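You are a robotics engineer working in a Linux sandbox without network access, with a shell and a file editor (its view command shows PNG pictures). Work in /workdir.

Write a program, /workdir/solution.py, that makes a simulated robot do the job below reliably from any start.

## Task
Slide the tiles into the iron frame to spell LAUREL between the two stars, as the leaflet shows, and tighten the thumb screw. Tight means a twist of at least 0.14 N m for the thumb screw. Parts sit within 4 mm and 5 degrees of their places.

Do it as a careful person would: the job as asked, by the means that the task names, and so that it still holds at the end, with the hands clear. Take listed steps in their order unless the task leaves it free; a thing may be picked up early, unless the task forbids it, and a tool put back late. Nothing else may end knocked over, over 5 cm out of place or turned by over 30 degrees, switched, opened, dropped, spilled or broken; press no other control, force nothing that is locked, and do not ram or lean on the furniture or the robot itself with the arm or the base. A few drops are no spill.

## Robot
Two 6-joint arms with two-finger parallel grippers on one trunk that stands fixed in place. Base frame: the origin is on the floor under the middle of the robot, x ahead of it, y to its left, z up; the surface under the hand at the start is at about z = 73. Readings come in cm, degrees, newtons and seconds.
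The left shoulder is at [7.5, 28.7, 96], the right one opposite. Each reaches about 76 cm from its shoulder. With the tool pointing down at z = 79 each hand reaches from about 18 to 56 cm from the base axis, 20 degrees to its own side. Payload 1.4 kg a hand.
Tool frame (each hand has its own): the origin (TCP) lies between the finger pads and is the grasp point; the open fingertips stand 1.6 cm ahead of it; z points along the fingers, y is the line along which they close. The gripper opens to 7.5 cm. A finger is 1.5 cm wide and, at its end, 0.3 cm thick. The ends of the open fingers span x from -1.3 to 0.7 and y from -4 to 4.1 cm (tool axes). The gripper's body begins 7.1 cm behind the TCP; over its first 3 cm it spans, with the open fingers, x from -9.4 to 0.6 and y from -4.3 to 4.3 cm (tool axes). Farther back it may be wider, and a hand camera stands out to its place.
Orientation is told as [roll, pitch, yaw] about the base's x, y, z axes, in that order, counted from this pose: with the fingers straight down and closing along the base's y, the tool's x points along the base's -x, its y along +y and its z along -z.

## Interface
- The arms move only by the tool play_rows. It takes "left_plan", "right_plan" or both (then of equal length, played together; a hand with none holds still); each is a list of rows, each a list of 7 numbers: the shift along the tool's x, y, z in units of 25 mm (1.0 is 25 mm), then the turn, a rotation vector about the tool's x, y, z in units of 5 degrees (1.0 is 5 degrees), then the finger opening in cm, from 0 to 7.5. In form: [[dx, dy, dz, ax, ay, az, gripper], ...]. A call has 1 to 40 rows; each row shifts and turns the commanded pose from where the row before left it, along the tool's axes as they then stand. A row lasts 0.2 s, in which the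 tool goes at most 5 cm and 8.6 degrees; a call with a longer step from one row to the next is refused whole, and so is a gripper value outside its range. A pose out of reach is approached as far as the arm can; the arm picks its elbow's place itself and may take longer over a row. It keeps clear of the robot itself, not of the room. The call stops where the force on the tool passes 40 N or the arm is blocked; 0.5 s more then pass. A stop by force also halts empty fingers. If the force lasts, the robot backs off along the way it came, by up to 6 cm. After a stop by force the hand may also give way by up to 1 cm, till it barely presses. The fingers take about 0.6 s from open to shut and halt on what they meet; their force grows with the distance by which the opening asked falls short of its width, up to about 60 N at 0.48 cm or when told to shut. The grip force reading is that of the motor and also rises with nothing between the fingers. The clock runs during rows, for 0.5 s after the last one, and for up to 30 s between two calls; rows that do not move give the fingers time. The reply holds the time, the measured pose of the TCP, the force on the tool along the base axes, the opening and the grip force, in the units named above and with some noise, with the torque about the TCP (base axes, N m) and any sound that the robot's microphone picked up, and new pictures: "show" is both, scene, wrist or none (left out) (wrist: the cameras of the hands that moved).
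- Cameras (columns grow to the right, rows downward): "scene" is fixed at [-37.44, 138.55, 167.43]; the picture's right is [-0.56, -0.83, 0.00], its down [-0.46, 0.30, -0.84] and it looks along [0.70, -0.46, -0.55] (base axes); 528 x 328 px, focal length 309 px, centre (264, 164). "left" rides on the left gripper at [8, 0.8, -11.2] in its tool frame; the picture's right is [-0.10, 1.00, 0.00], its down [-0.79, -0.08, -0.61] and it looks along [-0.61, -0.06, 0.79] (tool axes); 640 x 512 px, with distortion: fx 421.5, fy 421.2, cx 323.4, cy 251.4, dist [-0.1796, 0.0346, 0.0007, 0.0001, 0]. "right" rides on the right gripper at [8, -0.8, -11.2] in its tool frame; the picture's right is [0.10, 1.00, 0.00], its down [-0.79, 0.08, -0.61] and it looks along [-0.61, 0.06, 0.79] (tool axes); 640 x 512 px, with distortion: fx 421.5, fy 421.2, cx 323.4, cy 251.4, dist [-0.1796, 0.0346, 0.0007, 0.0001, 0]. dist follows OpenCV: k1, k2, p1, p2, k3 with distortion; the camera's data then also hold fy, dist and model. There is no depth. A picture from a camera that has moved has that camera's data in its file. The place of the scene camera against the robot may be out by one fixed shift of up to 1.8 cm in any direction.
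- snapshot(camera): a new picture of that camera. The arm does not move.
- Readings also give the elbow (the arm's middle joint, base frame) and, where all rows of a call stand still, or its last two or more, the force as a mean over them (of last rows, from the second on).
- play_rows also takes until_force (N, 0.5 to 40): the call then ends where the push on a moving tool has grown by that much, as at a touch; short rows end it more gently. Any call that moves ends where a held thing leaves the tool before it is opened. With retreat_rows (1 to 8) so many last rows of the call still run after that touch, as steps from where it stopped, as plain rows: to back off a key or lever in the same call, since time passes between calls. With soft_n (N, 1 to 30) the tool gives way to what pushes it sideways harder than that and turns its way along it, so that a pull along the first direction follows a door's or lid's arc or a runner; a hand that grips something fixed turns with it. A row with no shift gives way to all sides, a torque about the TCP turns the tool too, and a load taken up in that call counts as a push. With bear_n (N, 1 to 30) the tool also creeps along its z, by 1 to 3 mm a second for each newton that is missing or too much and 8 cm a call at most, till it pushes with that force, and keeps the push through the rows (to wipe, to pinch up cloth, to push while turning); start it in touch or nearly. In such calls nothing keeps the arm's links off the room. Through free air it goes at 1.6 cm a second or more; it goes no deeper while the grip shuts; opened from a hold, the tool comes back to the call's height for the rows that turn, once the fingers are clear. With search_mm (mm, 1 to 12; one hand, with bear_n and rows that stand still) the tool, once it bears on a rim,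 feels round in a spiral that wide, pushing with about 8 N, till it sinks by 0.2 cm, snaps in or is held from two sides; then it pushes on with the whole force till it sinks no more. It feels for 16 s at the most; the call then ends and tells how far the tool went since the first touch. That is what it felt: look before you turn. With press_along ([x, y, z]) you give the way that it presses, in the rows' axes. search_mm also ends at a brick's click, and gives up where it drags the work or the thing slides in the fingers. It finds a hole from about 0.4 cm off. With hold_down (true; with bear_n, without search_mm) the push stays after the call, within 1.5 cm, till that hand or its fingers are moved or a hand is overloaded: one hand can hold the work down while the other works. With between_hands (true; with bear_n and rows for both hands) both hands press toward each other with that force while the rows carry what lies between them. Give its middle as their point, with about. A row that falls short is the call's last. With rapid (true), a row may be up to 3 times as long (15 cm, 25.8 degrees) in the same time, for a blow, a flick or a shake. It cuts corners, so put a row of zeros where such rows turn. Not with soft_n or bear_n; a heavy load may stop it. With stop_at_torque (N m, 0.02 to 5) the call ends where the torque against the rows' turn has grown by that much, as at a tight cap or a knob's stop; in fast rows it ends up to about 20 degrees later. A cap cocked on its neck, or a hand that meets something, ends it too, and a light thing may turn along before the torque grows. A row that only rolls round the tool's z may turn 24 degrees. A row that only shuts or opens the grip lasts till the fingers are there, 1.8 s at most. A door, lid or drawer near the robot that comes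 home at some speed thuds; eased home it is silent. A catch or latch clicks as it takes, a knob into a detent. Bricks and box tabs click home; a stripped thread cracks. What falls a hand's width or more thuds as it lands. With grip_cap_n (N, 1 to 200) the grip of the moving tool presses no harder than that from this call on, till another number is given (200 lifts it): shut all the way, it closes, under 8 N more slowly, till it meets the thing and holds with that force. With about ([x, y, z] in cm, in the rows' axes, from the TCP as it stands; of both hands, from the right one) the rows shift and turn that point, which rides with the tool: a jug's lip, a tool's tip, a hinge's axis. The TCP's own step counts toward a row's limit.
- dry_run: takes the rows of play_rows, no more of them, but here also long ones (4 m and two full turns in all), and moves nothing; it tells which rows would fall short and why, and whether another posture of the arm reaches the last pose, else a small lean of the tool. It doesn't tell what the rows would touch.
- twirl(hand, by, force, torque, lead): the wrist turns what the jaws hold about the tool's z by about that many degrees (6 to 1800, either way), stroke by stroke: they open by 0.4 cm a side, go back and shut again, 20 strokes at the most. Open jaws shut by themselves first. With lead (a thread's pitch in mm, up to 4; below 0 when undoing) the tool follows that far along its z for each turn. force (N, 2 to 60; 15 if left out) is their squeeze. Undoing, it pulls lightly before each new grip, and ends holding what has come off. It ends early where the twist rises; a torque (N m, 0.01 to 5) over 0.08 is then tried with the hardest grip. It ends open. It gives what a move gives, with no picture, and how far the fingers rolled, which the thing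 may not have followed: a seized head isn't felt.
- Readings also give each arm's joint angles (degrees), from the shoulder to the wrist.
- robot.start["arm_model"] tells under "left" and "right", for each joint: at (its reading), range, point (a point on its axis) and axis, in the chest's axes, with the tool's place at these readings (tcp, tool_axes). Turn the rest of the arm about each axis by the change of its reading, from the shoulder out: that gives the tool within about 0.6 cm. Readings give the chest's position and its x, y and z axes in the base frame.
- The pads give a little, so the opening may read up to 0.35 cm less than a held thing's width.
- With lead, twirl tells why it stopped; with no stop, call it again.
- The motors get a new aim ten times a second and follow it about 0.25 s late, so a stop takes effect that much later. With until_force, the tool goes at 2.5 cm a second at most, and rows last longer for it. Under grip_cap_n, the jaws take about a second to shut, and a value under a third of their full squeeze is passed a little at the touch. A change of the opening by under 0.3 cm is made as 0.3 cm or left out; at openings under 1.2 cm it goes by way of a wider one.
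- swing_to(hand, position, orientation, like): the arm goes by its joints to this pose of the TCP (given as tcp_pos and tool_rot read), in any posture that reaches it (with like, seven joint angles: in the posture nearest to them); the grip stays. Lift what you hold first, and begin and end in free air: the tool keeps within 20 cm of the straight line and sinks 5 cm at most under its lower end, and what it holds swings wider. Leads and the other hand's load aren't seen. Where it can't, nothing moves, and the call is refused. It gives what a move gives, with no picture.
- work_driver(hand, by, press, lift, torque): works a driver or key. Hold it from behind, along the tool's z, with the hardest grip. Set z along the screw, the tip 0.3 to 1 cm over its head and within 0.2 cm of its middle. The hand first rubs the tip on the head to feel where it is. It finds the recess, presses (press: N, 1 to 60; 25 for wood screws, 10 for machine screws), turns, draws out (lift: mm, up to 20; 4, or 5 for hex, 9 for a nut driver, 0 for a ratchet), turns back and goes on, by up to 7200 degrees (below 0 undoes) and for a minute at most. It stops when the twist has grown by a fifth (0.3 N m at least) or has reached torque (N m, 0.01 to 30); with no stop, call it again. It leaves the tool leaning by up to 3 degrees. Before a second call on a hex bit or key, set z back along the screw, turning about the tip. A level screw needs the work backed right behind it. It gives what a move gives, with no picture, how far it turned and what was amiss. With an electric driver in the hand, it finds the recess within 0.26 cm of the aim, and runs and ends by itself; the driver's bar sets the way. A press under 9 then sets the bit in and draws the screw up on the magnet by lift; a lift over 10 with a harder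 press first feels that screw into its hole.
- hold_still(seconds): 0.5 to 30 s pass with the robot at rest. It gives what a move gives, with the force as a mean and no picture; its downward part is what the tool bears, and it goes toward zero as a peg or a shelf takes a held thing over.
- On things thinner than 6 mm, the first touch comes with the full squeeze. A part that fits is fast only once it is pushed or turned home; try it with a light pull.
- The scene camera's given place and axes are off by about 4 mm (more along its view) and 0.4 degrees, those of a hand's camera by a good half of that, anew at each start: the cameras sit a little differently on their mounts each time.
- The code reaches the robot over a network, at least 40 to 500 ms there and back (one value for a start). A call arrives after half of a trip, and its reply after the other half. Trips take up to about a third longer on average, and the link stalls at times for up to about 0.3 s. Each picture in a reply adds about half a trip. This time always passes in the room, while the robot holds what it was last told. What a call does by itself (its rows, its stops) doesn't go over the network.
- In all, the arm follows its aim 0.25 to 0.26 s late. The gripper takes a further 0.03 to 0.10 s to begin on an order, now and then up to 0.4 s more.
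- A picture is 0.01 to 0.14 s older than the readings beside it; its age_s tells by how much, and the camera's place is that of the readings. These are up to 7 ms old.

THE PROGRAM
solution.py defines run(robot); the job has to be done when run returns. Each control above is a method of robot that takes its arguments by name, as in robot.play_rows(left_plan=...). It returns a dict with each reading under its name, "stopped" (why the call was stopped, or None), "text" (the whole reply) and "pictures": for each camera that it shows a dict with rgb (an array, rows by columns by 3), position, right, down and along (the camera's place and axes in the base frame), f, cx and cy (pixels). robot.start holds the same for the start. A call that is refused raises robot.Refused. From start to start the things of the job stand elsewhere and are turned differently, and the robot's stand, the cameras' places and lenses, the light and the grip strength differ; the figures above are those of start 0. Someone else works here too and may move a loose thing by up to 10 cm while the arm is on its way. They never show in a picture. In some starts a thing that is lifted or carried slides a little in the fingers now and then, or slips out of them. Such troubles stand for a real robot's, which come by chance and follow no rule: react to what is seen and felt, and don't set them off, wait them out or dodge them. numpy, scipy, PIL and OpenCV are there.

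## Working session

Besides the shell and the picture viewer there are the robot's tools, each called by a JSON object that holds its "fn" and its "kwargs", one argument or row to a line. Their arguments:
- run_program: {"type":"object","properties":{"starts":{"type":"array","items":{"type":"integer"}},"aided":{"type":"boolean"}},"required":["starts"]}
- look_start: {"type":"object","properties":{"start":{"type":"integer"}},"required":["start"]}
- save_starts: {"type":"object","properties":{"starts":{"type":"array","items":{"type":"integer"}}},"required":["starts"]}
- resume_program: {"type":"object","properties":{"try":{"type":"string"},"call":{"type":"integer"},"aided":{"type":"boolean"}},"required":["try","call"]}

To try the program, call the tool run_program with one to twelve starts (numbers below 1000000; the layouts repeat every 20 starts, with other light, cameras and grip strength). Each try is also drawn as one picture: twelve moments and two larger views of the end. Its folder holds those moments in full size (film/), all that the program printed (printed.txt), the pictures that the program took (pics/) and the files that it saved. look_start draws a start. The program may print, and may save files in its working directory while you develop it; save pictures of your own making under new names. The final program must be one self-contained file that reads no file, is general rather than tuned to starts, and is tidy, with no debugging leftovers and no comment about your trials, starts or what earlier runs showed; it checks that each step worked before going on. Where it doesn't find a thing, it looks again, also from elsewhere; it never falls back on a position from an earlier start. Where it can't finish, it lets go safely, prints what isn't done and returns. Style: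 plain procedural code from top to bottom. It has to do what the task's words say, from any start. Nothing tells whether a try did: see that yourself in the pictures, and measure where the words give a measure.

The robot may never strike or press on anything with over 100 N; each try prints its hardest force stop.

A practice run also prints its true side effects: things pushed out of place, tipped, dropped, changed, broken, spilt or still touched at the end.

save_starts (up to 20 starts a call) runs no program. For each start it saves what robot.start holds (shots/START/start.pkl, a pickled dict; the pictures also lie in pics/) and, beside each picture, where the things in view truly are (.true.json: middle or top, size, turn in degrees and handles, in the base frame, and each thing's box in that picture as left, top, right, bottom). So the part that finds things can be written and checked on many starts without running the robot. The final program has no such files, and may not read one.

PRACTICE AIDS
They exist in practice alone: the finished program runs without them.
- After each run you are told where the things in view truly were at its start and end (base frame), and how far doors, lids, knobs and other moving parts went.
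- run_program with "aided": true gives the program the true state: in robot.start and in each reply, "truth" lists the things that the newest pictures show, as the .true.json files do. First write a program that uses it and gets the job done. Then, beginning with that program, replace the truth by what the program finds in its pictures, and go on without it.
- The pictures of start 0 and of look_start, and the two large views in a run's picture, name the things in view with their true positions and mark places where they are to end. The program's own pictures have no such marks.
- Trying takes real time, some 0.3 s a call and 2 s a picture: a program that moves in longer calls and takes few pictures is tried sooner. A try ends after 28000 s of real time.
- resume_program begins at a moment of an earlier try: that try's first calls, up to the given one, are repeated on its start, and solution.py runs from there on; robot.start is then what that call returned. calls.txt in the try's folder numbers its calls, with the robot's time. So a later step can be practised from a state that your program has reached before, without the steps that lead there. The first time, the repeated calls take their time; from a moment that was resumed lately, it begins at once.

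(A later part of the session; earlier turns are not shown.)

```bash
cd /workdir; cat dev/p2_arm.py
```

```text
# ---------------------------------------------------------------- arms

def new_arm(robot, hand):
    start, model = robot.start, robot.start["arm_model"][hand]
    limits = np.array(model["range"])[JOINTS]
    arm = dict(robot=robot, hand=hand, side=1 if hand == "left" else -1, model=model,
               low=limits[:, 0] + 0.5, high=limits[:, 1] - 0.5,
               chest=np.array(start["chest position"]),
               tool=Rotation.from_matrix(np.array(model["tool_axes"]).T).as_matrix(),
               lag=np.outer([-1, 1], [0.2, 0.9, 0.4, 0.3, 0.25, 0.25]),  # degrees, going down and up
               bend=np.eye(3), grip=WIDE)
    take_readings(arm, start)
    picture = start["pictures"][hand]
    axes = Rotation.from_matrix(np.array([picture[k] for k in ("right", "down", "along")]).T)
    arm["mount"] = seen_from(arm["pose"], (np.array(picture["position"]), axes.as_matrix()))
    reset_aim(arm)
    return arm


def forward(arm, q):
    """The TCP's pose and its Jacobian at the joint angles q."""
    model, R, origin = arm["model"], np.eye(3), arm["chest"]
    axes, points = [], []
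    for angle, j in zip(q, JOINTS):
        axis, point = unit(np.array(model["axis"][j])), np.array(model["point"][j])
        axes.append(R @ axis)
        points.append(R @ point + origin)
        step = turn(axis * np.radians(angle - model["at"][j]))
        origin, R = R @ (point - step @ point) + origin, R @ step
    p, axes = R @ model["tcp"] + origin, np.array(axes)
    return (p, R @ arm["tool"]), np.vstack([np.cross(axes, p - np.array(points)).T, 20 * axes.T])


def inverse(arm, tcp, q):
    """The joint angles nearest to q that give this TCP pose, and by how much they miss it."""
    for _ in range(40):
        (p, R), J = forward(arm, q)
        miss = np.r_[tcp[0] - p, 20 * turn_of(tcp[1] @ R.T)]
        if np.linalg.norm(miss) < 0.003:
            break
        step = np.degrees(np.linalg.solve(J.T @ J + 0.2 * np.eye(6), J.T @ miss))
        q = np.clip(q + step * min(1, 20 / np.abs(step).max()), arm["low"], arm["high"])
    return q, np.linalg.norm(miss)


def tcp_for(arm, pose):
    """The reading at which the hand truly has this pose."""
    true_axes = pose[1] @ FLIP
    axes = arm["bend"].T @ true_axes
    return pose[0] + true_axes @ (PIVOT - FINGERTIP) - axes @ PIVOT, axes


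def in_reach(arm, *poses):
    """Whether the hand can take all these poses with the joints well off their ends."""
    for pose in poses:
        q, miss = inverse(arm, tcp_for(arm, pose), np.array([0.0, 45, 70, 45, 90, 0]))
        if miss > 0.05 or q[2] < 30 or min((q - arm["low"]).min(), (arm["high"] - q).min()) < 4:
            return False
    return True


def take_readings(arm, reply):
    hand = arm["hand"]
    p, R = arm["tcp"] = np.array(reply[hand + "_tcp_pos"]), angles(*reply[hand + "_tool_rot"]) @ FLIP
    true_axes = arm["bend"] @ R
    arm["pose"] = p + R @ PIVOT + true_axes @ (FINGERTIP - PIVOT), true_axes @ FLIP
    arm["q"] = inverse(arm, (p, R), np.array(reply[hand + "_joint angles"])[JOINTS])[0]
    arm["width"], arm["reply"] = reply[hand + "_width"], reply


def reset_aim(arm):
    """Make the commanded pose known again by commanding the one that the arm has."""
    hand, reply = arm["hand"], arm["reply"]
    arm["aim"] = arm["tcp"]
    try:
        take_readings(arm, arm["robot"].swing_to(hand=hand, position=reply[hand + "_tcp_pos"],
                                                 orientation=reply[hand + "_tool_rot"],
                                                 like=reply[hand + "_joint angles"]))
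    except arm["robot"].Refused:
        pass


def play(arm, rows, **options):
    """Play rows of any number. True if they ran to their end."""
    for first in range(0, len(rows), 40):
        plan = [[float(v) for v in row] for row in rows[first:first + 40]]
        take_readings(arm, arm["robot"].play_rows(**{arm["hand"] + "_plan": plan}, **options))
        if arm["reply"]["stopped"]:
            reset_aim(arm)
            return False
    return True


def move(arm, *poses, pace=2.5, touching=False, **options):
    """Take the hand through the poses on straight lines, at up to pace cm a row.

    Friction keeps each joint behind its command, so the command leads it by that lag,
    which is learnt from the moves in free air. True if the move was not stopped.
    """
    q = reached = start = arm["q"]
    (p0, R0), way, rows = arm["tcp"], np.zeros(6), []
    for pose in poses:
        p1, R1 = tcp_for(arm, pose)
        swing = turn_of(R0.T @ R1)
        count = 2 + int(np.ceil(1.5 * max(np.linalg.norm(p1 - p0) / pace, np.degrees(np.linalg.norm(swing)) / 6)))
        for share in (1 - np.cos(np.pi * np.arange(1, count + 1) / count)) / 2:
            q = inverse(arm, (p0 + share * (p1 - p0), R0 @ turn(share * swing)), q)[0]
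            moves = np.abs(q - reached) > 0.04
            way, reached = np.where(moves, np.sign(q - reached), way), np.where(moves, q, reached)
            led = np.clip(q + arm["lag"].mean(0) + way * np.diff(arm["lag"], axis=0)[0] / 2, arm["low"], arm["high"])
            rows += rows_to(arm, forward(arm, led)[0])
        p0, R0 = p1, R1
    done = play(arm, rows, **options)
    if done and not touching:
        for j in np.flatnonzero(way * (arm["q"] - start) > 0.3):
            k = int(way[j] > 0)
            arm["lag"][k, j] += 0.25 * np.clip(led[j] - arm["q"][j] - arm["lag"][k, j], -0.6, 0.6)
    return done


def rows_to(arm, tcp):
    """The rows, mostly one, that take the commanded pose to tcp."""
    shift, R = seen_from(arm["aim"], tcp)
    swing = turn_of(R)
    count = 1 + int(max(np.linalg.norm(shift) / 4.8, np.degrees(np.linalg.norm(swing)) / 8.4))
    arm["aim"] = tcp
    return [[*(turn(swing * k / count).T @ shift / count / 2.5), *(np.degrees(swing) / count / 5), arm["grip"]]
            for k in range(count)]


def set_grip(arm, opening, **options):
    arm["grip"] = opening
    play(arm, [[0] * 6 + [opening]] * 3, **options)


def rise(arm, height):
    """Go straight up until the fingertips are at least this high."""
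    if arm["pose"][0][2] < height - 0.3:
        move(arm, shifted(arm["pose"], UP * (height - arm["pose"][0][2])), pace=1.5)


def park(arm):
    home = at(24, 28 * arm["side"], TABLE + 17)
    if np.linalg.norm(arm["pose"][0] - home[0]) > 3:
        rise(arm, TABLE + 8)
        arm["grip"] = WIDE
        move(arm, home, pace=4)
```

```bash
cd /workdir; cat dev/p3_vision.py
```

```text
# ---------------------------------------------------------------- pictures

def look(arm):
    reply = arm["robot"].snapshot(camera=arm["hand"])
    if arm["hand"] + "_tcp_pos" in reply:
        take_readings(arm, reply)
    return make_view(arm, reply["pictures"][arm["hand"]])


def make_view(arm, picture):
    """A hand camera's picture as colour layers, with its lens, its pose and what the gripper hides."""
    r, g, b = cv2.split(cv2.GaussianBlur(np.asarray(picture["rgb"], np.float32), (0, 0), 0.7))
    warm = np.maximum(r, g)
    view = dict(layers=[r, b, 250 * (b - warm) / (b + warm + 20), 250 * (g - b) / (g + b + 20)], green=g,
                focal=np.array([picture["f"], picture["fy"]]), centre=np.array([picture["cx"], picture["cy"]]),
                dist=np.array(picture["dist"], float), pose=chain(arm["pose"], arm["mount"]),
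                hidden=np.zeros(r.shape, np.uint8))
    finger = np.array([[x, y, z] for x, z, thick in ((-0.1, 0, 0.33), (1.0, 0, 0.33), (-0.1, 6.9, 2.5), (7.0, 6.9, 2.5))
                       for y in (0, thick)]) + LEFT * arm["width"] / 2
    for side in (-1, 1):
        hide(view, arm["pose"], finger * [1, side, 1], 3)
    hide(view, arm["pose"], [[x, y, z] for x in (0, 10) for y in (-6, -3, 0, 3, 6) for z in (8.7, 10.5)], 3)
    return view


def project(view, points):
    X = (np.asarray(points, float).reshape(-1, 3) - view["pose"][0]) @ view["pose"][1]
    x, y = np.clip(X[:, :2] / np.maximum(X[:, 2:], 1e-3), -3, 3).T
    k1, k2, p1, p2, k3 = view["dist"]
    r2 = x * x + y * y
    gain = 1 + r2 * (k1 + r2 * (k2 + r2 * k3))
    bent = np.stack([x * gain + 2 * p1 * x * y + p2 * (r2 + 2 * x * x),
                     y * gain + 2 * p2 * x * y + p1 * (r2 + 2 * y * y)], 1)
    return bent * view["focal"] + view["centre"]


def sample(image, pixels, outside=0):
    flat = pixels.reshape(-1, 2).astype(np.float32)
    grid = np.resize(flat, (len(flat) // 1000 + 1, 1000, 2))
    values = cv2.remap(image, grid, None, cv2.INTER_LINEAR, borderValue=outside)
    return values.ravel()[:len(flat)].reshape(pixels.shape[:-1])


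def visible(view, pixels):
    return sample(view["hidden"], pixels, 255) == 0


def hide(view, pose, corners, margin):
    """Mark the pixels that a convex thing with these corners covers."""
    hull = cv2.convexHull(np.round(project(view, pose[0] + np.array(corners) @ pose[1].T)).astype(np.int32))
    cv2.fillConvexPoly(view["hidden"], hull, 255)
    cv2.polylines(view["hidden"], [hull], True, 255, 2 * margin)


def flat_view(view, layer, pose, xs, ys):
    """A layer as it lies on the xy plane of the pose, and where it can be seen."""
    p, R = pose
    pixels = project(view, p + xs[:, None, None] * R[:, 0] + ys[:, None] * R[:, 1]).reshape(len(xs), len(ys), 2)
    return sample(view["layers"][layer], pixels), visible(view, pixels)


def calibrate_mount(arm):
    """Correct the camera's place on the hand by where it sees the open fingertips."""
    view, (p, R) = look(arm), arm["pose"]
    tips = [p + R @ [-0.05, side * (arm["width"] / 2 + 0.15), 0.05] for side in (-1, 1)]
    seen = []
    for u, v in np.round(project(view, tips)).astype(int):
        patch = cv2.resize(view["green"][v - 25:v + 26, u - 25:u + 26], None, fx=4, fy=4)
        dark = patch < (np.percentile(patch, 5) + np.median(patch[:40])) / 2
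        _, labels, stats, _ = cv2.connectedComponentsWithStats(dark.astype(np.uint8))
        if len(stats) < 2:
            return False
        rows, columns = np.nonzero(labels == 1 + np.argmax(stats[1:, cv2.CC_STAT_AREA]))
        end = np.array([columns[rows < rows.min() + 12].mean() + 0.5, rows.min()])
        seen.append(end / 4 - 0.5 + [u - 25, v - 25])
    offset = np.zeros(3)
    for _ in range(3):
        miss = (seen - project(view, tips - offset)).ravel()
        J = np.array([(project(view, tips - offset - 0.01 * e) - project(view, tips - offset)).ravel()
                      for e in np.eye(3)]).T / 0.01
        offset = offset + np.linalg.lstsq(J, miss, rcond=None)[0]
    if np.abs(miss).max() > 2 or np.linalg.norm(offset) > 0.9:
        return False
    arm["mount"] = shifted(arm["mount"], R.T @ offset)
    return True


# ---------------------------------------------------------------- fitting shapes to pictures
# A shape is a function from the camera's place, in the thing's axes, to points on its edges.
# Each row holds the point, the edge's direction, the direction to its brighter side and the layer.

def edge(a, b, bright, layer, step=0.2):
    a, b = np.array(a, float), np.array(b, float)
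    points = np.linspace(a, b, max(2, round(np.linalg.norm(b - a) / step)))
    return np.c_[points, np.tile(np.r_[unit(b - a), bright, layer], (len(points), 1))]


def tile_shape(eye):
    """The long sides and the borders of the blue and yellow stripes."""
    edges = []
    for s in (-1, 1):
        for x, bright, layer in ((2.814, -s, BLUE), (3.097, s, BLUE), (3.23, -s, RED),
                                 (3.76 if s * eye[0] > 3.75 else 3.71, -s, INK)):
            edges.append(edge((s * x, -1.45, 0), (s * x, 1.45, 0), bright * AHEAD, layer, 0.3))
        edges.append(edge((-2.5, s * 1.742, 0), (2.5, s * 1.742, 0), -s * LEFT, BLUE))
    return np.vstack(edges)


def frame_shape(eye):
    """The frame's outline against the board, seen from the robot's side."""
    half, foot, wall, lip, length = 4.245, -0.655, 0.43, 0.98, 30.4
    edges = [edge((-half, a, foot), (-half, b, foot), -AHEAD, RED)
             for a, b in ((0.2, 1.1), (3.7, 5.0), (8.5, 12.0), (18.5, 22.0))]
    edges.append(edge((half, 0.2, wall), (half, BAY_LENGTH - 0.7, wall), AHEAD, RED))
    edges.append(edge((half, BAY_LENGTH, wall + 0.15), (half, BAY_LENGTH, lip - 0.1), -LEFT, RED))
    edges.append(edge((half, BAY_LENGTH + 0.2, lip), (half, length - 0.3, lip), AHEAD, RED, 0.4))
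    z = 0 if eye[1] > 0 else -0.2
    edges.append(edge((-3, 0, z), (3, 0, z), -LEFT, RED))
    if eye[1] < length:
        edges.append(edge((-3.8, length, lip), (3.8, length, lip), LEFT, RED))
    scroll = np.array([[4.354, 5.25, -0.18], [4.964, 8.26, -0.18], [6.566, 11.27, -0.18], [7.03, 13.6, -0.18]])
    for half_scroll in (scroll, scroll * [1, -1, 1] + 30.96 * LEFT):
        for rod in (half_scroll * [-1, 1, 1], half_scroll[1:]):
            for a, b in zip(rod, rod[1:]):
                across = unit(np.cross(b - a, a - eye))
                for out in (across, -across):
                    edges.append(edge(a + 0.15 * (b - a) + 0.19 * out, b - 0.15 * (b - a) + 0.19 * out, out, RED, 0.3))
    return np.vstack(edges)


def screw_shape(eye):
    """The outline of the brass head."""
    sight = unit(1.8 * UP - eye)
    across = unit(np.cross(sight, UP))
    edges = []
    for a in np.radians(np.arange(3, 360, 6)):
        out = np.cos(a) * across + np.sin(a) * np.cross(across, sight)
        for _ in range(2):
            point = max((r * unit(out * [1, 1, 0]) + z * UP for r, z in SCREW_HEAD), key=lambda p: p @ out)
            ray = unit(point - eye)
            out = unit(out - (out @ ray) * ray)
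        edges.append(np.r_[point, np.cross(ray, out), -out, BRASS][None])
    radius, (top, bottom) = SCREW_HEAD[1][0], (SCREW_HEAD[1][1], SCREW_HEAD[2][1])
    for out in (across, -across):
        out = unit(out + radius * eye * [1, 1, 0] / (eye[:2] @ eye[:2]))
        edges.append(edge(radius * out + (bottom + 0.1) * UP, radius * out + (top - 0.1) * UP, -out, BRASS, 0.1))
    return np.vstack(edges)


def edge_strength(view, edges, pixels, along, normal):
    """How well each of the trial pixels (edge point, trial, 2) looks like its edge."""
    strength = np.zeros(pixels.shape[:2])
    for layer, image in enumerate(view["layers"]):
        k = edges[:, 9] == layer
        if k.any():
            for t in (-1.5, 0, 1.5):
                centre = pixels[k] + t * along[k, None]
                strength[k] += sample(image, centre + normal[k, None]) - sample(image, centre - normal[k, None])
    return strength / 3 * visible(view, pixels)


def fit(view, guess, shape, search=10, slack=5.0):
    """The pose near the guess at which the shape's edges lie on those of the picture.

    search is how many pixels, and slack about how many degrees, the guess may be off.
    Gives the pose, the share of the edge points in sight that agree, and their number.
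    """
    p, R = guess
    stiffness = np.repeat([1 / 2.0, 1 / np.radians(slack)], 3) ** 2
    for stage, span in enumerate((8, 6, 4, 3, 3)):
        edges = shape(R.T @ (view["pose"][0] - p))
        points = p + edges[:, :3] @ R.T
        pixels = project(view, points)
        along = unit(project(view, points + 0.02 * edges[:, 3:6] @ R.T) - pixels + 1e-9)
        normal = along[:, ::-1] * [1, -1]
        bright = project(view, points + 0.02 * edges[:, 6:9] @ R.T) - pixels
        normal *= np.sign((normal * bright).sum(1))[:, None]
        if stage == 0:
            steps = np.arange(-search, search + 1, 2.0)
            shifts = np.stack(np.meshgrid(steps, steps), -1).reshape(-1, 2)
            score = np.clip(edge_strength(view, edges, pixels[:, None] + shifts, along, normal), 0, 25).sum(0)
            pixels = pixels + shifts[np.argmax(cv2.GaussianBlur(score.reshape(len(steps), -1), (0, 0), 1))]
        seen = visible(view, pixels)
        if seen.sum() < 15:
            return guess, 0.0, 0
        edges, pixels, along, normal = edges[seen], pixels[seen], along[seen], normal[seen]

        offsets = np.arange(-span - 1, span + 1.1, 0.5)
        profile = edge_strength(view, edges, pixels[:, None] + offsets[:, None] * normal[:, None], along, normal)
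        k = 1 + np.argmax((profile * np.exp(-0.5 * (offsets / span / 1.5) ** 2))[:, 1:-1], 1)
        before, peak, after = (profile[np.arange(len(k)), k + i] for i in (-1, 0, 1))
        found = (peak > 6) & (peak >= before) & (peak >= after)
        fine = 0.25 * found * (before - after) / np.minimum(before - 2 * peak + after, -1e-6)
        targets = pixels + (offsets[k] + fine)[:, None] * normal

        for scale in (span, span / 2, span / 4):
            points = p + edges[:, :3] @ R.T
            pixels = project(view, points)
            miss = ((targets - pixels) * normal).sum(1)
            nudges = [*np.eye(3), *(np.cross(e, points - p) for e in np.eye(3))]
            J = np.stack([((project(view, points + 1e-4 * n) - pixels) * normal).sum(1) for n in nudges], 1) / 1e-4
            weight = found / (1 + (miss / scale) ** 2) ** 2
            back = np.r_[guess[0] - p, turn_of(guess[1] @ R.T)]
            step = np.linalg.solve(J.T @ (weight[:, None] * J) + np.diag(stiffness),
                                   J.T @ (weight * miss) + stiffness * back)
            p, R = p + step[:3], turn(step[3:]) @ R
    good = found & (np.abs(miss) < 1.2)
    return (p, R), good.mean(), good.sum()


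# ---------------------------------------------------------------- finding the things

def glyph(letter):
    k = GLYPH_NAMES.index(letter)
    cells = np.array([[".+#".index(c) / 2 for c in row.split()[k]] for row in GLYPHS.split("\n")[1:-1]], np.float32)
    return cv2.GaussianBlur(cv2.resize(cells, (60, 75)), (0, 0), 1.5)


def ink_on(view, pose, half_width=1.5):
    """The blue print round the origin of the pose, upright and in the scale of the glyphs."""
    ink, seen = flat_view(view, INK, pose, np.linspace(2.22, -2.22, 75),
                          np.linspace(half_width - 0.025, 0.025 - half_width, round(half_width * 40)))
    return cv2.GaussianBlur(np.clip((ink - 10) / 40, 0, 1), (0, 0), 3), seen


def likeness(a, b, seen):
    if seen.mean() < 0.6:
        return 0.0
    a, b = a[seen] - a[seen].mean(), b[seen] - b[seen].mean()
    return a @ b / np.sqrt((a @ a + 1) * (b @ b + 1))


def read_tile(view, guess, search, slack=10.0):
    """The tile near the guess as (letter, pose), or None."""
    pose, share, count = fit(view, guess, tile_shape, search, slack)
    if share < 0.7 or count < 70:
        return None
    ink, seen = ink_on(view, pose)
    scores = [(likeness(ink, glyph(letter)[::way, ::way], seen), letter, way)
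              for letter in GLYPH_NAMES for way in ((1,) if letter == "*" else (1, -1))]
    (best, letter, way), (second, _, _) = sorted(scores, reverse=True)[:2]
    if best < 0.7 or best - second < 0.06:
        return None
    return letter, pose if way > 0 else chain(pose, at(yaw=180))


def table_map(view, layer, height, cell):
    """A layer as seen from above at this height, and the function from its cells to places."""
    corner = np.array([15.0, view["pose"][0][1] - 40])
    image, seen = flat_view(view, layer, at(*corner, height), np.arange(0, 58, cell), np.arange(0, 80, cell))
    return image, seen, lambda cells: corner + cell * np.asarray(cells)


def find_tiles(view):
    """All tiles in sight, found by their pairs of blue stripes."""
    height, eye = TABLE + 3, view["pose"][0]
    ink, seen, place = table_map(view, INK, height, 0.1)
    _, labels, stats, _ = cv2.connectedComponentsWithStats(((ink > 30) & seen).astype(np.uint8))
    stripes, tiles = [], []
    for k in np.flatnonzero((stats[:, cv2.CC_STAT_AREA] > 40) & (stats[:, cv2.CC_STAT_AREA] < 450)):
        points = place(np.argwhere(labels == k))
        spread, axes = np.linalg.eigh(np.cov(points.T))
        width, length = np.sqrt(12 * np.abs(spread))
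        if width < 1.2 and 2.2 < length < 4.8:
            stripes.append((points.mean(0), axes[:, 1], length))
    for i, (a, axis_a, length_a) in enumerate(stripes):
        for b, axis_b, length_b in stripes[:i]:
            apart, way = np.linalg.norm(b - a), unit(b - a if b[0] > a[0] else a - b)
            if (5.2 < apart < 9 and 1.5 < 2 * apart / (length_a + length_b) < 2.6
                    and max(abs(way @ axis_a), abs(way @ axis_b)) < 0.35):
                middle = eye + (np.r_[(a + b) / 2, height] - eye) * 6.97 / apart
                tile = read_tile(view, at(*middle, yaw=np.degrees(np.arctan2(way[1], way[0]))), 4)
                if tile:
                    tiles.append(tile)
    return tiles


def fit_frame(view, guess, search):
    pose, share, count = fit(view, guess, frame_shape, search, 2.0)
    return pose if share > 0.6 and count > 55 and tilt_of(pose[1]) < 5 else None


def find_frame(view):
    """The frame, found by the dark rectangle of its open end, or None."""
    height, cell = TABLE + 2.4, 0.25
    red, seen, place = table_map(view, RED, height, cell)
    dark = (seen * np.where(red < 0.42 * np.percentile(red[seen], 85), 1, -1)).astype(np.float32)
    x, y = np.mgrid[-40:41, -40:41] * cell
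    best = []
    for yaw in range(-30, 31, 3):
        u, v, _ = np.tensordot(angles(yaw=-yaw)[:, :2], [x, y + 4], 1)
        inside, around = (abs(u) < 4.2) & (v > 0) & (v < 12), (abs(u) < 6.2) & (v > -2.5) & (v < 6)
        pattern = (inside / inside.sum() - (around & ~inside) / (around & ~inside).sum()).astype(np.float32)
        score = cv2.filter2D(dark, -1, pattern, borderType=cv2.BORDER_CONSTANT)
        best.append((score.max(), yaw, np.unravel_index(score.argmax(), score.shape)))
    score, yaw, cells = max(best)
    return fit_frame(view, at(*(place(cells) - [0, 4]), height - 0.2, yaw=yaw), 14) if score > 1.2 else None


def fit_screw(view, guess, search, slack):
    pose, share, count = fit(view, guess, screw_shape, search, slack)
    return pose if share > 0.5 and count > 35 else None


def find_screw(view):
    """The upright screw, found as a brass disc, or None."""
    height, cell = TABLE + 3.7, 0.15
    brass, seen, place = table_map(view, BRASS, height, cell)
    radius = np.hypot(*np.mgrid[-20:21, -20:21]) * cell
    disc, ring = radius < 1.2, (radius > 2.1) & (radius < 3)
    score = cv2.filter2D(brass, -1, disc / disc.sum()) - cv2.filter2D(np.maximum(brass, 30), -1, ring / ring.sum())
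    score *= cv2.erode(seen.astype(np.uint8), disc.astype(np.uint8))
    if score.max() < 20:
        return None
    head = place(np.unravel_index(score.argmax(), score.shape))
    return fit_screw(view, at(*head, height - 1.8), 8, 1.0)


def tile_in_channel(view, frame, letter, low, high):
    """Where between low and high along the channel this letter stands upright, or None."""
    half = (high - low) / 2 + 1.5
    ink, seen = ink_on(view, chain(frame, at(0, (low + high) / 2, TILE_THICKNESS)), half)
    pattern = glyph(letter)
    scores = [likeness(ink[:, k:k + 60], pattern, seen[:, k:k + 60]) for k in range(ink.shape[1] - 59)]
    return high - 0.05 * np.argmax(scores) if max(scores) > 0.7 else None
```

View /workdir/start0/pics/000_scene.png

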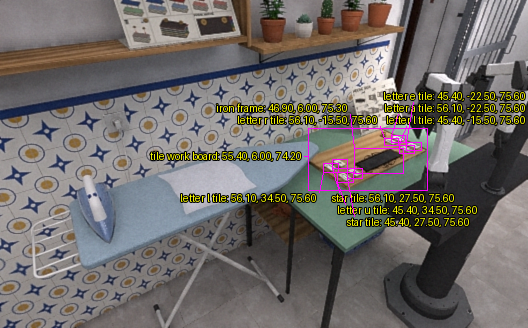

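```bash
cd /workdir; cat solution.py; echo ------; cat dev/test_v2.py; echo -----; cat dev/test_v.py; echo ----; cat dev/mont.py dev/zoom.py; ls runs/*/ runs/003_start0/pics runs/004_start0/pics
```

```text
import numpy as np, cv2, time, pickle
from scipy.spatial.transform import Rotation
JOINTS = [0, 1, 3, 4, 5, 6]
DOWN = np.diag([-1.0, 1.0, -1.0])
def turn(v): return cv2.Rodrigues(np.asarray(v, float))[0]
def turn_of(R): return Rotation.from_matrix(R).as_rotvec()
def tool_axes(roll, pitch, yaw): return Rotation.from_euler('xyz', [roll, pitch, yaw], degrees=True).as_matrix() @ DOWN
def forward(arm, q):
    m = arm['model']; R, t, axes, points = np.eye(3), arm['chest'].copy(), [], []
    for angle, j in zip(q, JOINTS):
        axis, point = np.array(m['axis'][j]), np.array(m['point'][j])
        axes.append(R @ axis); points.append(R @ point + t)
        Q = turn(axis / np.linalg.norm(axis) * np.radians(angle - m['at'][j]))
        t, R = R @ (point - Q @ point) + t, R @ Q
    p = R @ m['tcp'] + t
    axes = np.array(axes)
    return p, R @ arm['tool'], np.vstack([np.cross(axes, p - np.array(points)).T, 20 * axes.T])
def inverse(arm, p, R, q):
    for _ in range(60):
        p1, R1, J = forward(arm, q)
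        e = np.r_[p - p1, 20 * turn_of(R @ R1.T)]
        if np.linalg.norm(e) < 0.003: break
        dq = np.degrees(np.linalg.solve(J.T @ J + 0.2 * np.eye(6), J.T @ e))
        q = np.clip(q + dq * min(1, 15 / np.abs(dq).max()), arm['low'], arm['high'])
    return q, np.linalg.norm(e)
def take_readings(arm, r):
    h = arm['hand']
    arm['p'], arm['R'] = np.array(r[h + '_tcp_pos']), tool_axes(*r[h + '_tool_rot'])
    arm['q'] = inverse(arm, arm['p'], arm['R'], np.array(r[h + '_joint angles'])[JOINTS])[0]
    arm['width'] = r[h + '_width']; arm['r'] = r
def new_arm(robot, hand):
    m = robot.start['arm_model'][hand]
    rng = np.array(m['range'])[JOINTS]
    arm = dict(robot=robot, hand=hand, model=m, chest=np.array([0, 0, 96.0]), low=rng[:, 0], high=rng[:, 1],
               tool=Rotation.from_matrix(np.array(m['tool_axes']).T).as_matrix(), grip=7.5,
               lag=np.outer([-1, 1], [0.2, 0.9, 0.45, 0.35, 0.3, 0.3]))
    take_readings(arm, robot.start)
    arm['cmd'] = arm['p'], arm['R']
    return arm
LOG = []
def move(arm, p, R, speed=2.5, show='none', learn=True, nmin=3, tag=''):
    rv = turn_of(arm['R'].T @ R); p = np.array(p, float); p0, R0 = arm['p'], arm['R']
    n = int(max(nmin, np.ceil(1.5 * np.linalg.norm(p - p0) / speed) + 2, np.ceil(1.5 * np.degrees(np.linalg.norm(rv)) / 6.5) + 1))
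    q = at = q0 = arm['q']; way = np.zeros(6); rows = []; cp, cR = arm['cmd']
    for k in range(1, n + 1):
        s = (1 - np.cos(np.pi * k / n)) / 2
        q, err = inverse(arm, p0 + s * (p - p0), R0 @ turn(s * rv), q)
        moved = np.abs(q - at) > 0.04
        way = np.where(moved, np.sign(q - at), way); at = np.where(moved, q, at)
        lead = np.where(way > 0, arm['lag'][1], np.where(way < 0, arm['lag'][0], arm['lag'].mean(0)))
        p1, R1, _ = forward(arm, q + lead)
        rows.append([*(cR.T @ (p1 - cp) / 2.5), *(np.degrees(turn_of(cR.T @ R1)) / 5), arm['grip']]); cp, cR = p1, R1
    rows = [[float(v) for v in w] for w in rows]
    for i in range(0, len(rows), 40):
        r = arm['robot'].play_rows(**{arm['hand'] + '_plan': rows[i:i + 40]}, show=show if i + 40 >= len(rows) else 'none')
    arm['cmd'] = cp, cR
    take_readings(arm, r)
    off = q + lead - arm['q']
    LOG.append(dict(tag=tag, hand=arm['hand'], q0=q0, qt=q, lead=lead, q=arm['q'], way=way, dp=arm['p'] - p, n=n, r=r, p=p, err=err))
    if r['stopped'] or err > 0.05: print('STOP', tag, r['stopped'], err)
    if learn:
        for j in range(6):
            if way[j] * (arm['q'][j] - q0[j]) > 0.3:
                i = int(way[j] > 0); arm['lag'][i, j] += 0.4 * (off[j] - arm['lag'][i, j])
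    return r
def run(robot):
    L, Rr = new_arm(robot, 'left'), new_arm(robot, 'right')
    c = [t for t in robot.start.get('truth', {}) ] 
    things = robot.start['truth']
    if isinstance(things, dict): things = things['things']
    cy = [t['centre'][1] for t in things if t['name'] == 'letter u tile'][0] - 28.5
    rng = np.random.default_rng(0)
    for a in (L, Rr):
        r = robot.swing_to(hand=a['hand'], position=[float(v) for v in a['p']], orientation=[0, 0, 0])
        print(r['t'], a['p'], r[a['hand'] + '_tcp_pos'], r[a['hand'] + '_tool_rot'])
        a['cmd'] = a['p'], tool_axes(0, 0, 0); take_readings(a, r)
    move(L, [30, 30, 92], tool_axes(0, 0, 0), show='wrist', tag='Lfing')
    move(L, [45, 30, 95], tool_axes(0, -15, 0), show='wrist', tag='Lsurvey')
    move(L, [45.4, cy + 28.5, 81], tool_axes(0, -15, 0), show='wrist', tag='Lhover')
    move(L, [56.1, cy + 21.5, 81], tool_axes(0, -20, 0), show='wrist', tag='Lhover')
    move(L, [30, 30, 92], tool_axes(0, 0, 0))
    move(Rr, [45, -18, 95], tool_axes(0, -15, 0), show='wrist', tag='Rsurvey')
    move(Rr, [56.1, cy - 21.5, 81], tool_axes(0, -20, 0), show='wrist', tag='Rhover')
    move(Rr, [45.4, cy - 28.5, 81], tool_axes(0, -15, 0), show='wrist', tag='Rhover')
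    base = np.array([46.9, cy - 12.5, 81]); R = tool_axes(0, -15, 0)
    move(Rr, base, R, show='wrist', tag='Rbay')
    for i in range(40):
        tgt = base + rng.uniform(-1, 1, 3) * (1.0 if i % 4 == 0 else 0.25)
        move(Rr, tgt, R, speed=1.0, tag='small', show='wrist' if i < 8 else 'none')
        if i % 4 == 0: base0 = tgt
    print(Rr['lag'])
    if cy == 6:
        move(Rr, [36, -10, 88], tool_axes(0, 0, 0))
        move(L, [36, 12, 92], tool_axes(0, -45, -90), show='wrist', tag='side')
        move(L, [36, 4, 93], tool_axes(0, -45, -90), show='wrist', tag='side')
        Rr['grip'] = 0
        move(Rr, [36, -6, 88], tool_axes(0, 0, 0))
        move(L, [36, 5, 93], tool_axes(0, -45, -90), show='wrist', tag='side')
        move(L, [36, 15, 93], tool_axes(0, -45, -90))
    pickle.dump(LOG, open('log.pkl', 'wb'))
------
import sys,pickle,time; sys.path.insert(0,'/workdir/dev')
src=''.join(open(f'/workdir/dev/{f}.py').read() for f in ('p1_head','p2_arm','p3_vision'))
exec(src)
np.set_printoptions(precision=2,suppress=True,linewidth=170)
class Fake:
    class Refused(Exception): pass
    def swing_to(s,**k): return s.start
    def snapshot(s,camera): return s.cur
for run,st,cy in (('004_start0',0,6),('004_start1',1,11),('004_start12',12,1),('003_start0',0,6)):
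    rb=Fake(); rb.start=pickle.load(open(f'/workdir/shots/{st}/start.pkl','rb'))
    arms={h:new_arm(rb,h) for h in ('left','right')}
    rb.cur=rb.start; m=arms['right']['mount'][0]; print('mount',calibrate_mount(arms['right']),arms['right']['mount'][0]-m)
    for i,l in enumerate(pickle.load(open(f'/workdir/runs/{run}/log.pkl','rb'))):
        r=l.get('r',l)
        for h in r.get('pictures',{}):
            if l.get('tag') in ('small','side') or (run[:3]=='003' and not 3<i<11): continue
            rb.cur=r; v=look(arms[h]); t=time.time(); T=find_tiles(v); t1=time.time(); F=find_frame(v) if h=='right' else None; t2=time.time(); S=find_screw(v); t3=time.time()
            print(run,i,h,[(a,(p[0]-[0,cy,0]).round(1).tolist(),round(angles_of(p[1])[2])) for a,p in T],'F',F and (F[0]-[0,cy,0],angles_of(F[1])),'S',S and S[0]-[0,cy,0],np.array([t1-t,t2-t1,t3-t2]))
-----
import sys,pickle,glob,time; sys.path.insert(0,'/workdir/dev')
from vision0 import *
import vision0, cam
from base import pose
np.set_printoptions(precision=2,suppress=True,linewidth=170)
def views():
    for run,cy in (('003_start0',6),('004_start0',6),('004_start1',11),('004_start12',1)):
        for i,l in enumerate(pickle.load(open(f'/workdir/runs/{run}/log.pkl','rb'))):
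            r=l.get('r',l)
            for h,pic in r.get('pictures',{}).items():
                v=make_view(pic,*cam.campose(pic)); hide_gripper(v,*pose(r,h),r[h+'_width']); v.update(cy=cy,run=run,i=i,h=h,r=r,tag=l.get('tag',''))
                yield v
def draw(v,keeps):
    im=v['rgb'][:,:,::-1].copy(); im[v['hidden']>0]=(im[v['hidden']>0]*0.6+[60,0,60]).astype(np.uint8)
    for k in keeps:
        for t,g in zip(k['uv'],k['good']): cv2.circle(im,tuple(np.round(t).astype(int)),1,(0,255,0) if g else (0,0,255),-1)
    return im[::-1,::-1]
if __name__=='__main__':
    ims=[]
    for v in views():
        keeps=[]; t=time.time()
        for g in tile_guesses(v):
            k={}; f=fit(v,g,tile_edges,4,keep=k)
            if f:
                keeps.append(k)
                if v['run'][:3]=='004' and v['tag'] not in('small','side'): print(v['run'],v['i'],v['h'],f['pose'][0]-[0,v['cy'],0],Rotation.from_matrix(f['pose'][1]).as_euler('zyx',True)[::-1],round(f['share'],2),round(f['rms'],2),f['doubt'][:3]*10)
        k={}; f=fit(v,(np.array([46.9,v['cy']-15.2,75.1]),np.eye(3)),frame_edges,40,keep=k)
        if f and f['share']>0.3:
            keeps.append(k)
            if v['tag'] in('small','Rbay'): print('FRAME',v['run'],v['i'],v['h'],f['pose'][0]-[46.9,v['cy']-15.2,75.1],np.degrees(turn_of(f['pose'][1])),round(f['share'],2),f['count'],round(f['rms'],2),f['doubt'][:3]*10)
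        if v['run']=='004_start1' and v['i'] in (1,2,5,6,7,8): ims.append(draw(v,keeps))
    from zoom import stack
    cv2.imwrite('/tmp/a.png',stack(ims,3))
----
import sys
from PIL import Image, ImageDraw
# usage: mont.py out cols scale rot180(0/1) files...
out,cols,scale,rot=sys.argv[1],int(sys.argv[2]),float(sys.argv[3]),int(sys.argv[4])
fs=sys.argv[5:]
ims=[Image.open(f).convert('RGB') for f in fs]
w=int(max(i.width for i in ims)*scale);h=int(max(i.height for i in ims)*scale)
W=Image.new('RGB',(w*cols,h*((len(fs)+cols-1)//cols)))
for k,(f,i) in enumerate(zip(fs,ims)):
    if rot: i=i.rotate(180)
    i=i.resize((int(i.width*scale),int(i.height*scale)),Image.LANCZOS)
    ImageDraw.Draw(i).text((3,3),f.split('/')[-1],fill=(255,255,0))
    W.paste(i,(w*(k%cols),h*(k//cols)))
W.save(out)
import sys, numpy as np, cv2
def zoom(f, x0,y0,x1,y1, s, gamma=0.5, grid=20, rot=True):
    """coordinates are those of the picture turned by 180 degrees"""
    im=cv2.imread(f) if isinstance(f,str) else f
    if rot: im=im[::-1,::-1]
    c=(im[y0:y1,x0:x1]/255.)**gamma*255
    c=cv2.resize(c.astype(np.uint8),None,fx=s,fy=s,interpolation=cv2.INTER_CUBIC)
    if grid:
        for x in range((x0//grid+1)*grid,x1,grid):
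            X=int((x-x0+.5)*s); cv2.line(c,(X,0),(X,8),(0,0,255),1); cv2.putText(c,str(x),(X-12,20),0,0.4,(0,0,255),1)
            for y in range((y0//grid+1)*grid,y1,grid):
                cv2.circle(c,(X,int((y-y0+.5)*s)),1,(0,0,255),-1)
        for y in range((y0//grid+1)*grid,y1,grid):
            Y=int((y-y0+.5)*s); cv2.putText(c,str(y),(0,Y+4),0,0.4,(0,0,255),1)
    return c
def stack(ims,cols):
    h=max(i.shape[0] for i in ims); w=max(i.shape[1] for i in ims)
    W=np.zeros((h*((len(ims)+cols-1)//cols),w*cols,3),np.uint8)
    for k,i in enumerate(ims): W[h*(k//cols):h*(k//cols)+i.shape[0],w*(k%cols):w*(k%cols)+i.shape[1]]=i
    return W
runs/002_start0/:
calls.txt
film
film.png
log.pkl
pics
printed.txt
solution.py

runs/003_start0/:
calls.txt
film
film.png
log.pkl
pics
printed.txt
solution.py

runs/003_start0/pics:
000_left.json
000_left.png
000_right.json
000_right.png
000_scene.json
000_scene.png
002_right.json
002_right.png
004_right.json
004_right.png
005_right.json
005_right.png
006_right.json
006_right.png
008_right.json
008_right.png
009_right.json
009_right.png
010_right.json
010_right.png
012_right.json
012_right.png
013_right.json
013_right.png
014_right.json
014_right.png
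016_right.json
016_right.png
017_right.json
017_right.png
018_right.json
018_right.png
020_right.json
020_right.png
021_right.json
021_right.png
023_right.json
023_right.png
114_right.json
114_right.png
116_right.json
116_right.png
117_right.json
117_right.png
118_right.json
118_right.png
119_left.json
119_left.png
121_left.json
121_left.png
122_left.json
122_left.png
123_left.json
123_left.png
125_left.json
125_left.png

runs/004_start0/:
calls.txt
film
film.png
log.pkl
pics
printed.txt
solution.py

runs/004_start0/pics:
000_left.json
000_left.png
000_right.json
000_right.png
000_scene.json
000_scene.png
003_left.json
003_left.png
005_left.json
005_left.png
006_left.json
006_left.png
008_left.json
008_left.png
011_right.json
011_right.png
012_right.json
012_right.png
014_right.json
014_right.png
015_right.json
015_right.png
017_right.json
017_right.png
018_right.json
018_right.png
019_right.json
019_right.png
020_right.json
020_right.png
022_right.json
022_right.png
023_right.json
023_right.png
024_right.json
024_right.png
025_right.json
025_right.png
068_left.json
068_left.png
070_left.json
070_left.png
072_left.json
072_left.png

runs/004_start1/:
calls.txt
film
film.png
log.pkl
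pics
printed.txt
solution.py

runs/004_start12/:
calls.txt
film
film.png
log.pkl
pics
printed.txt
solution.py
```

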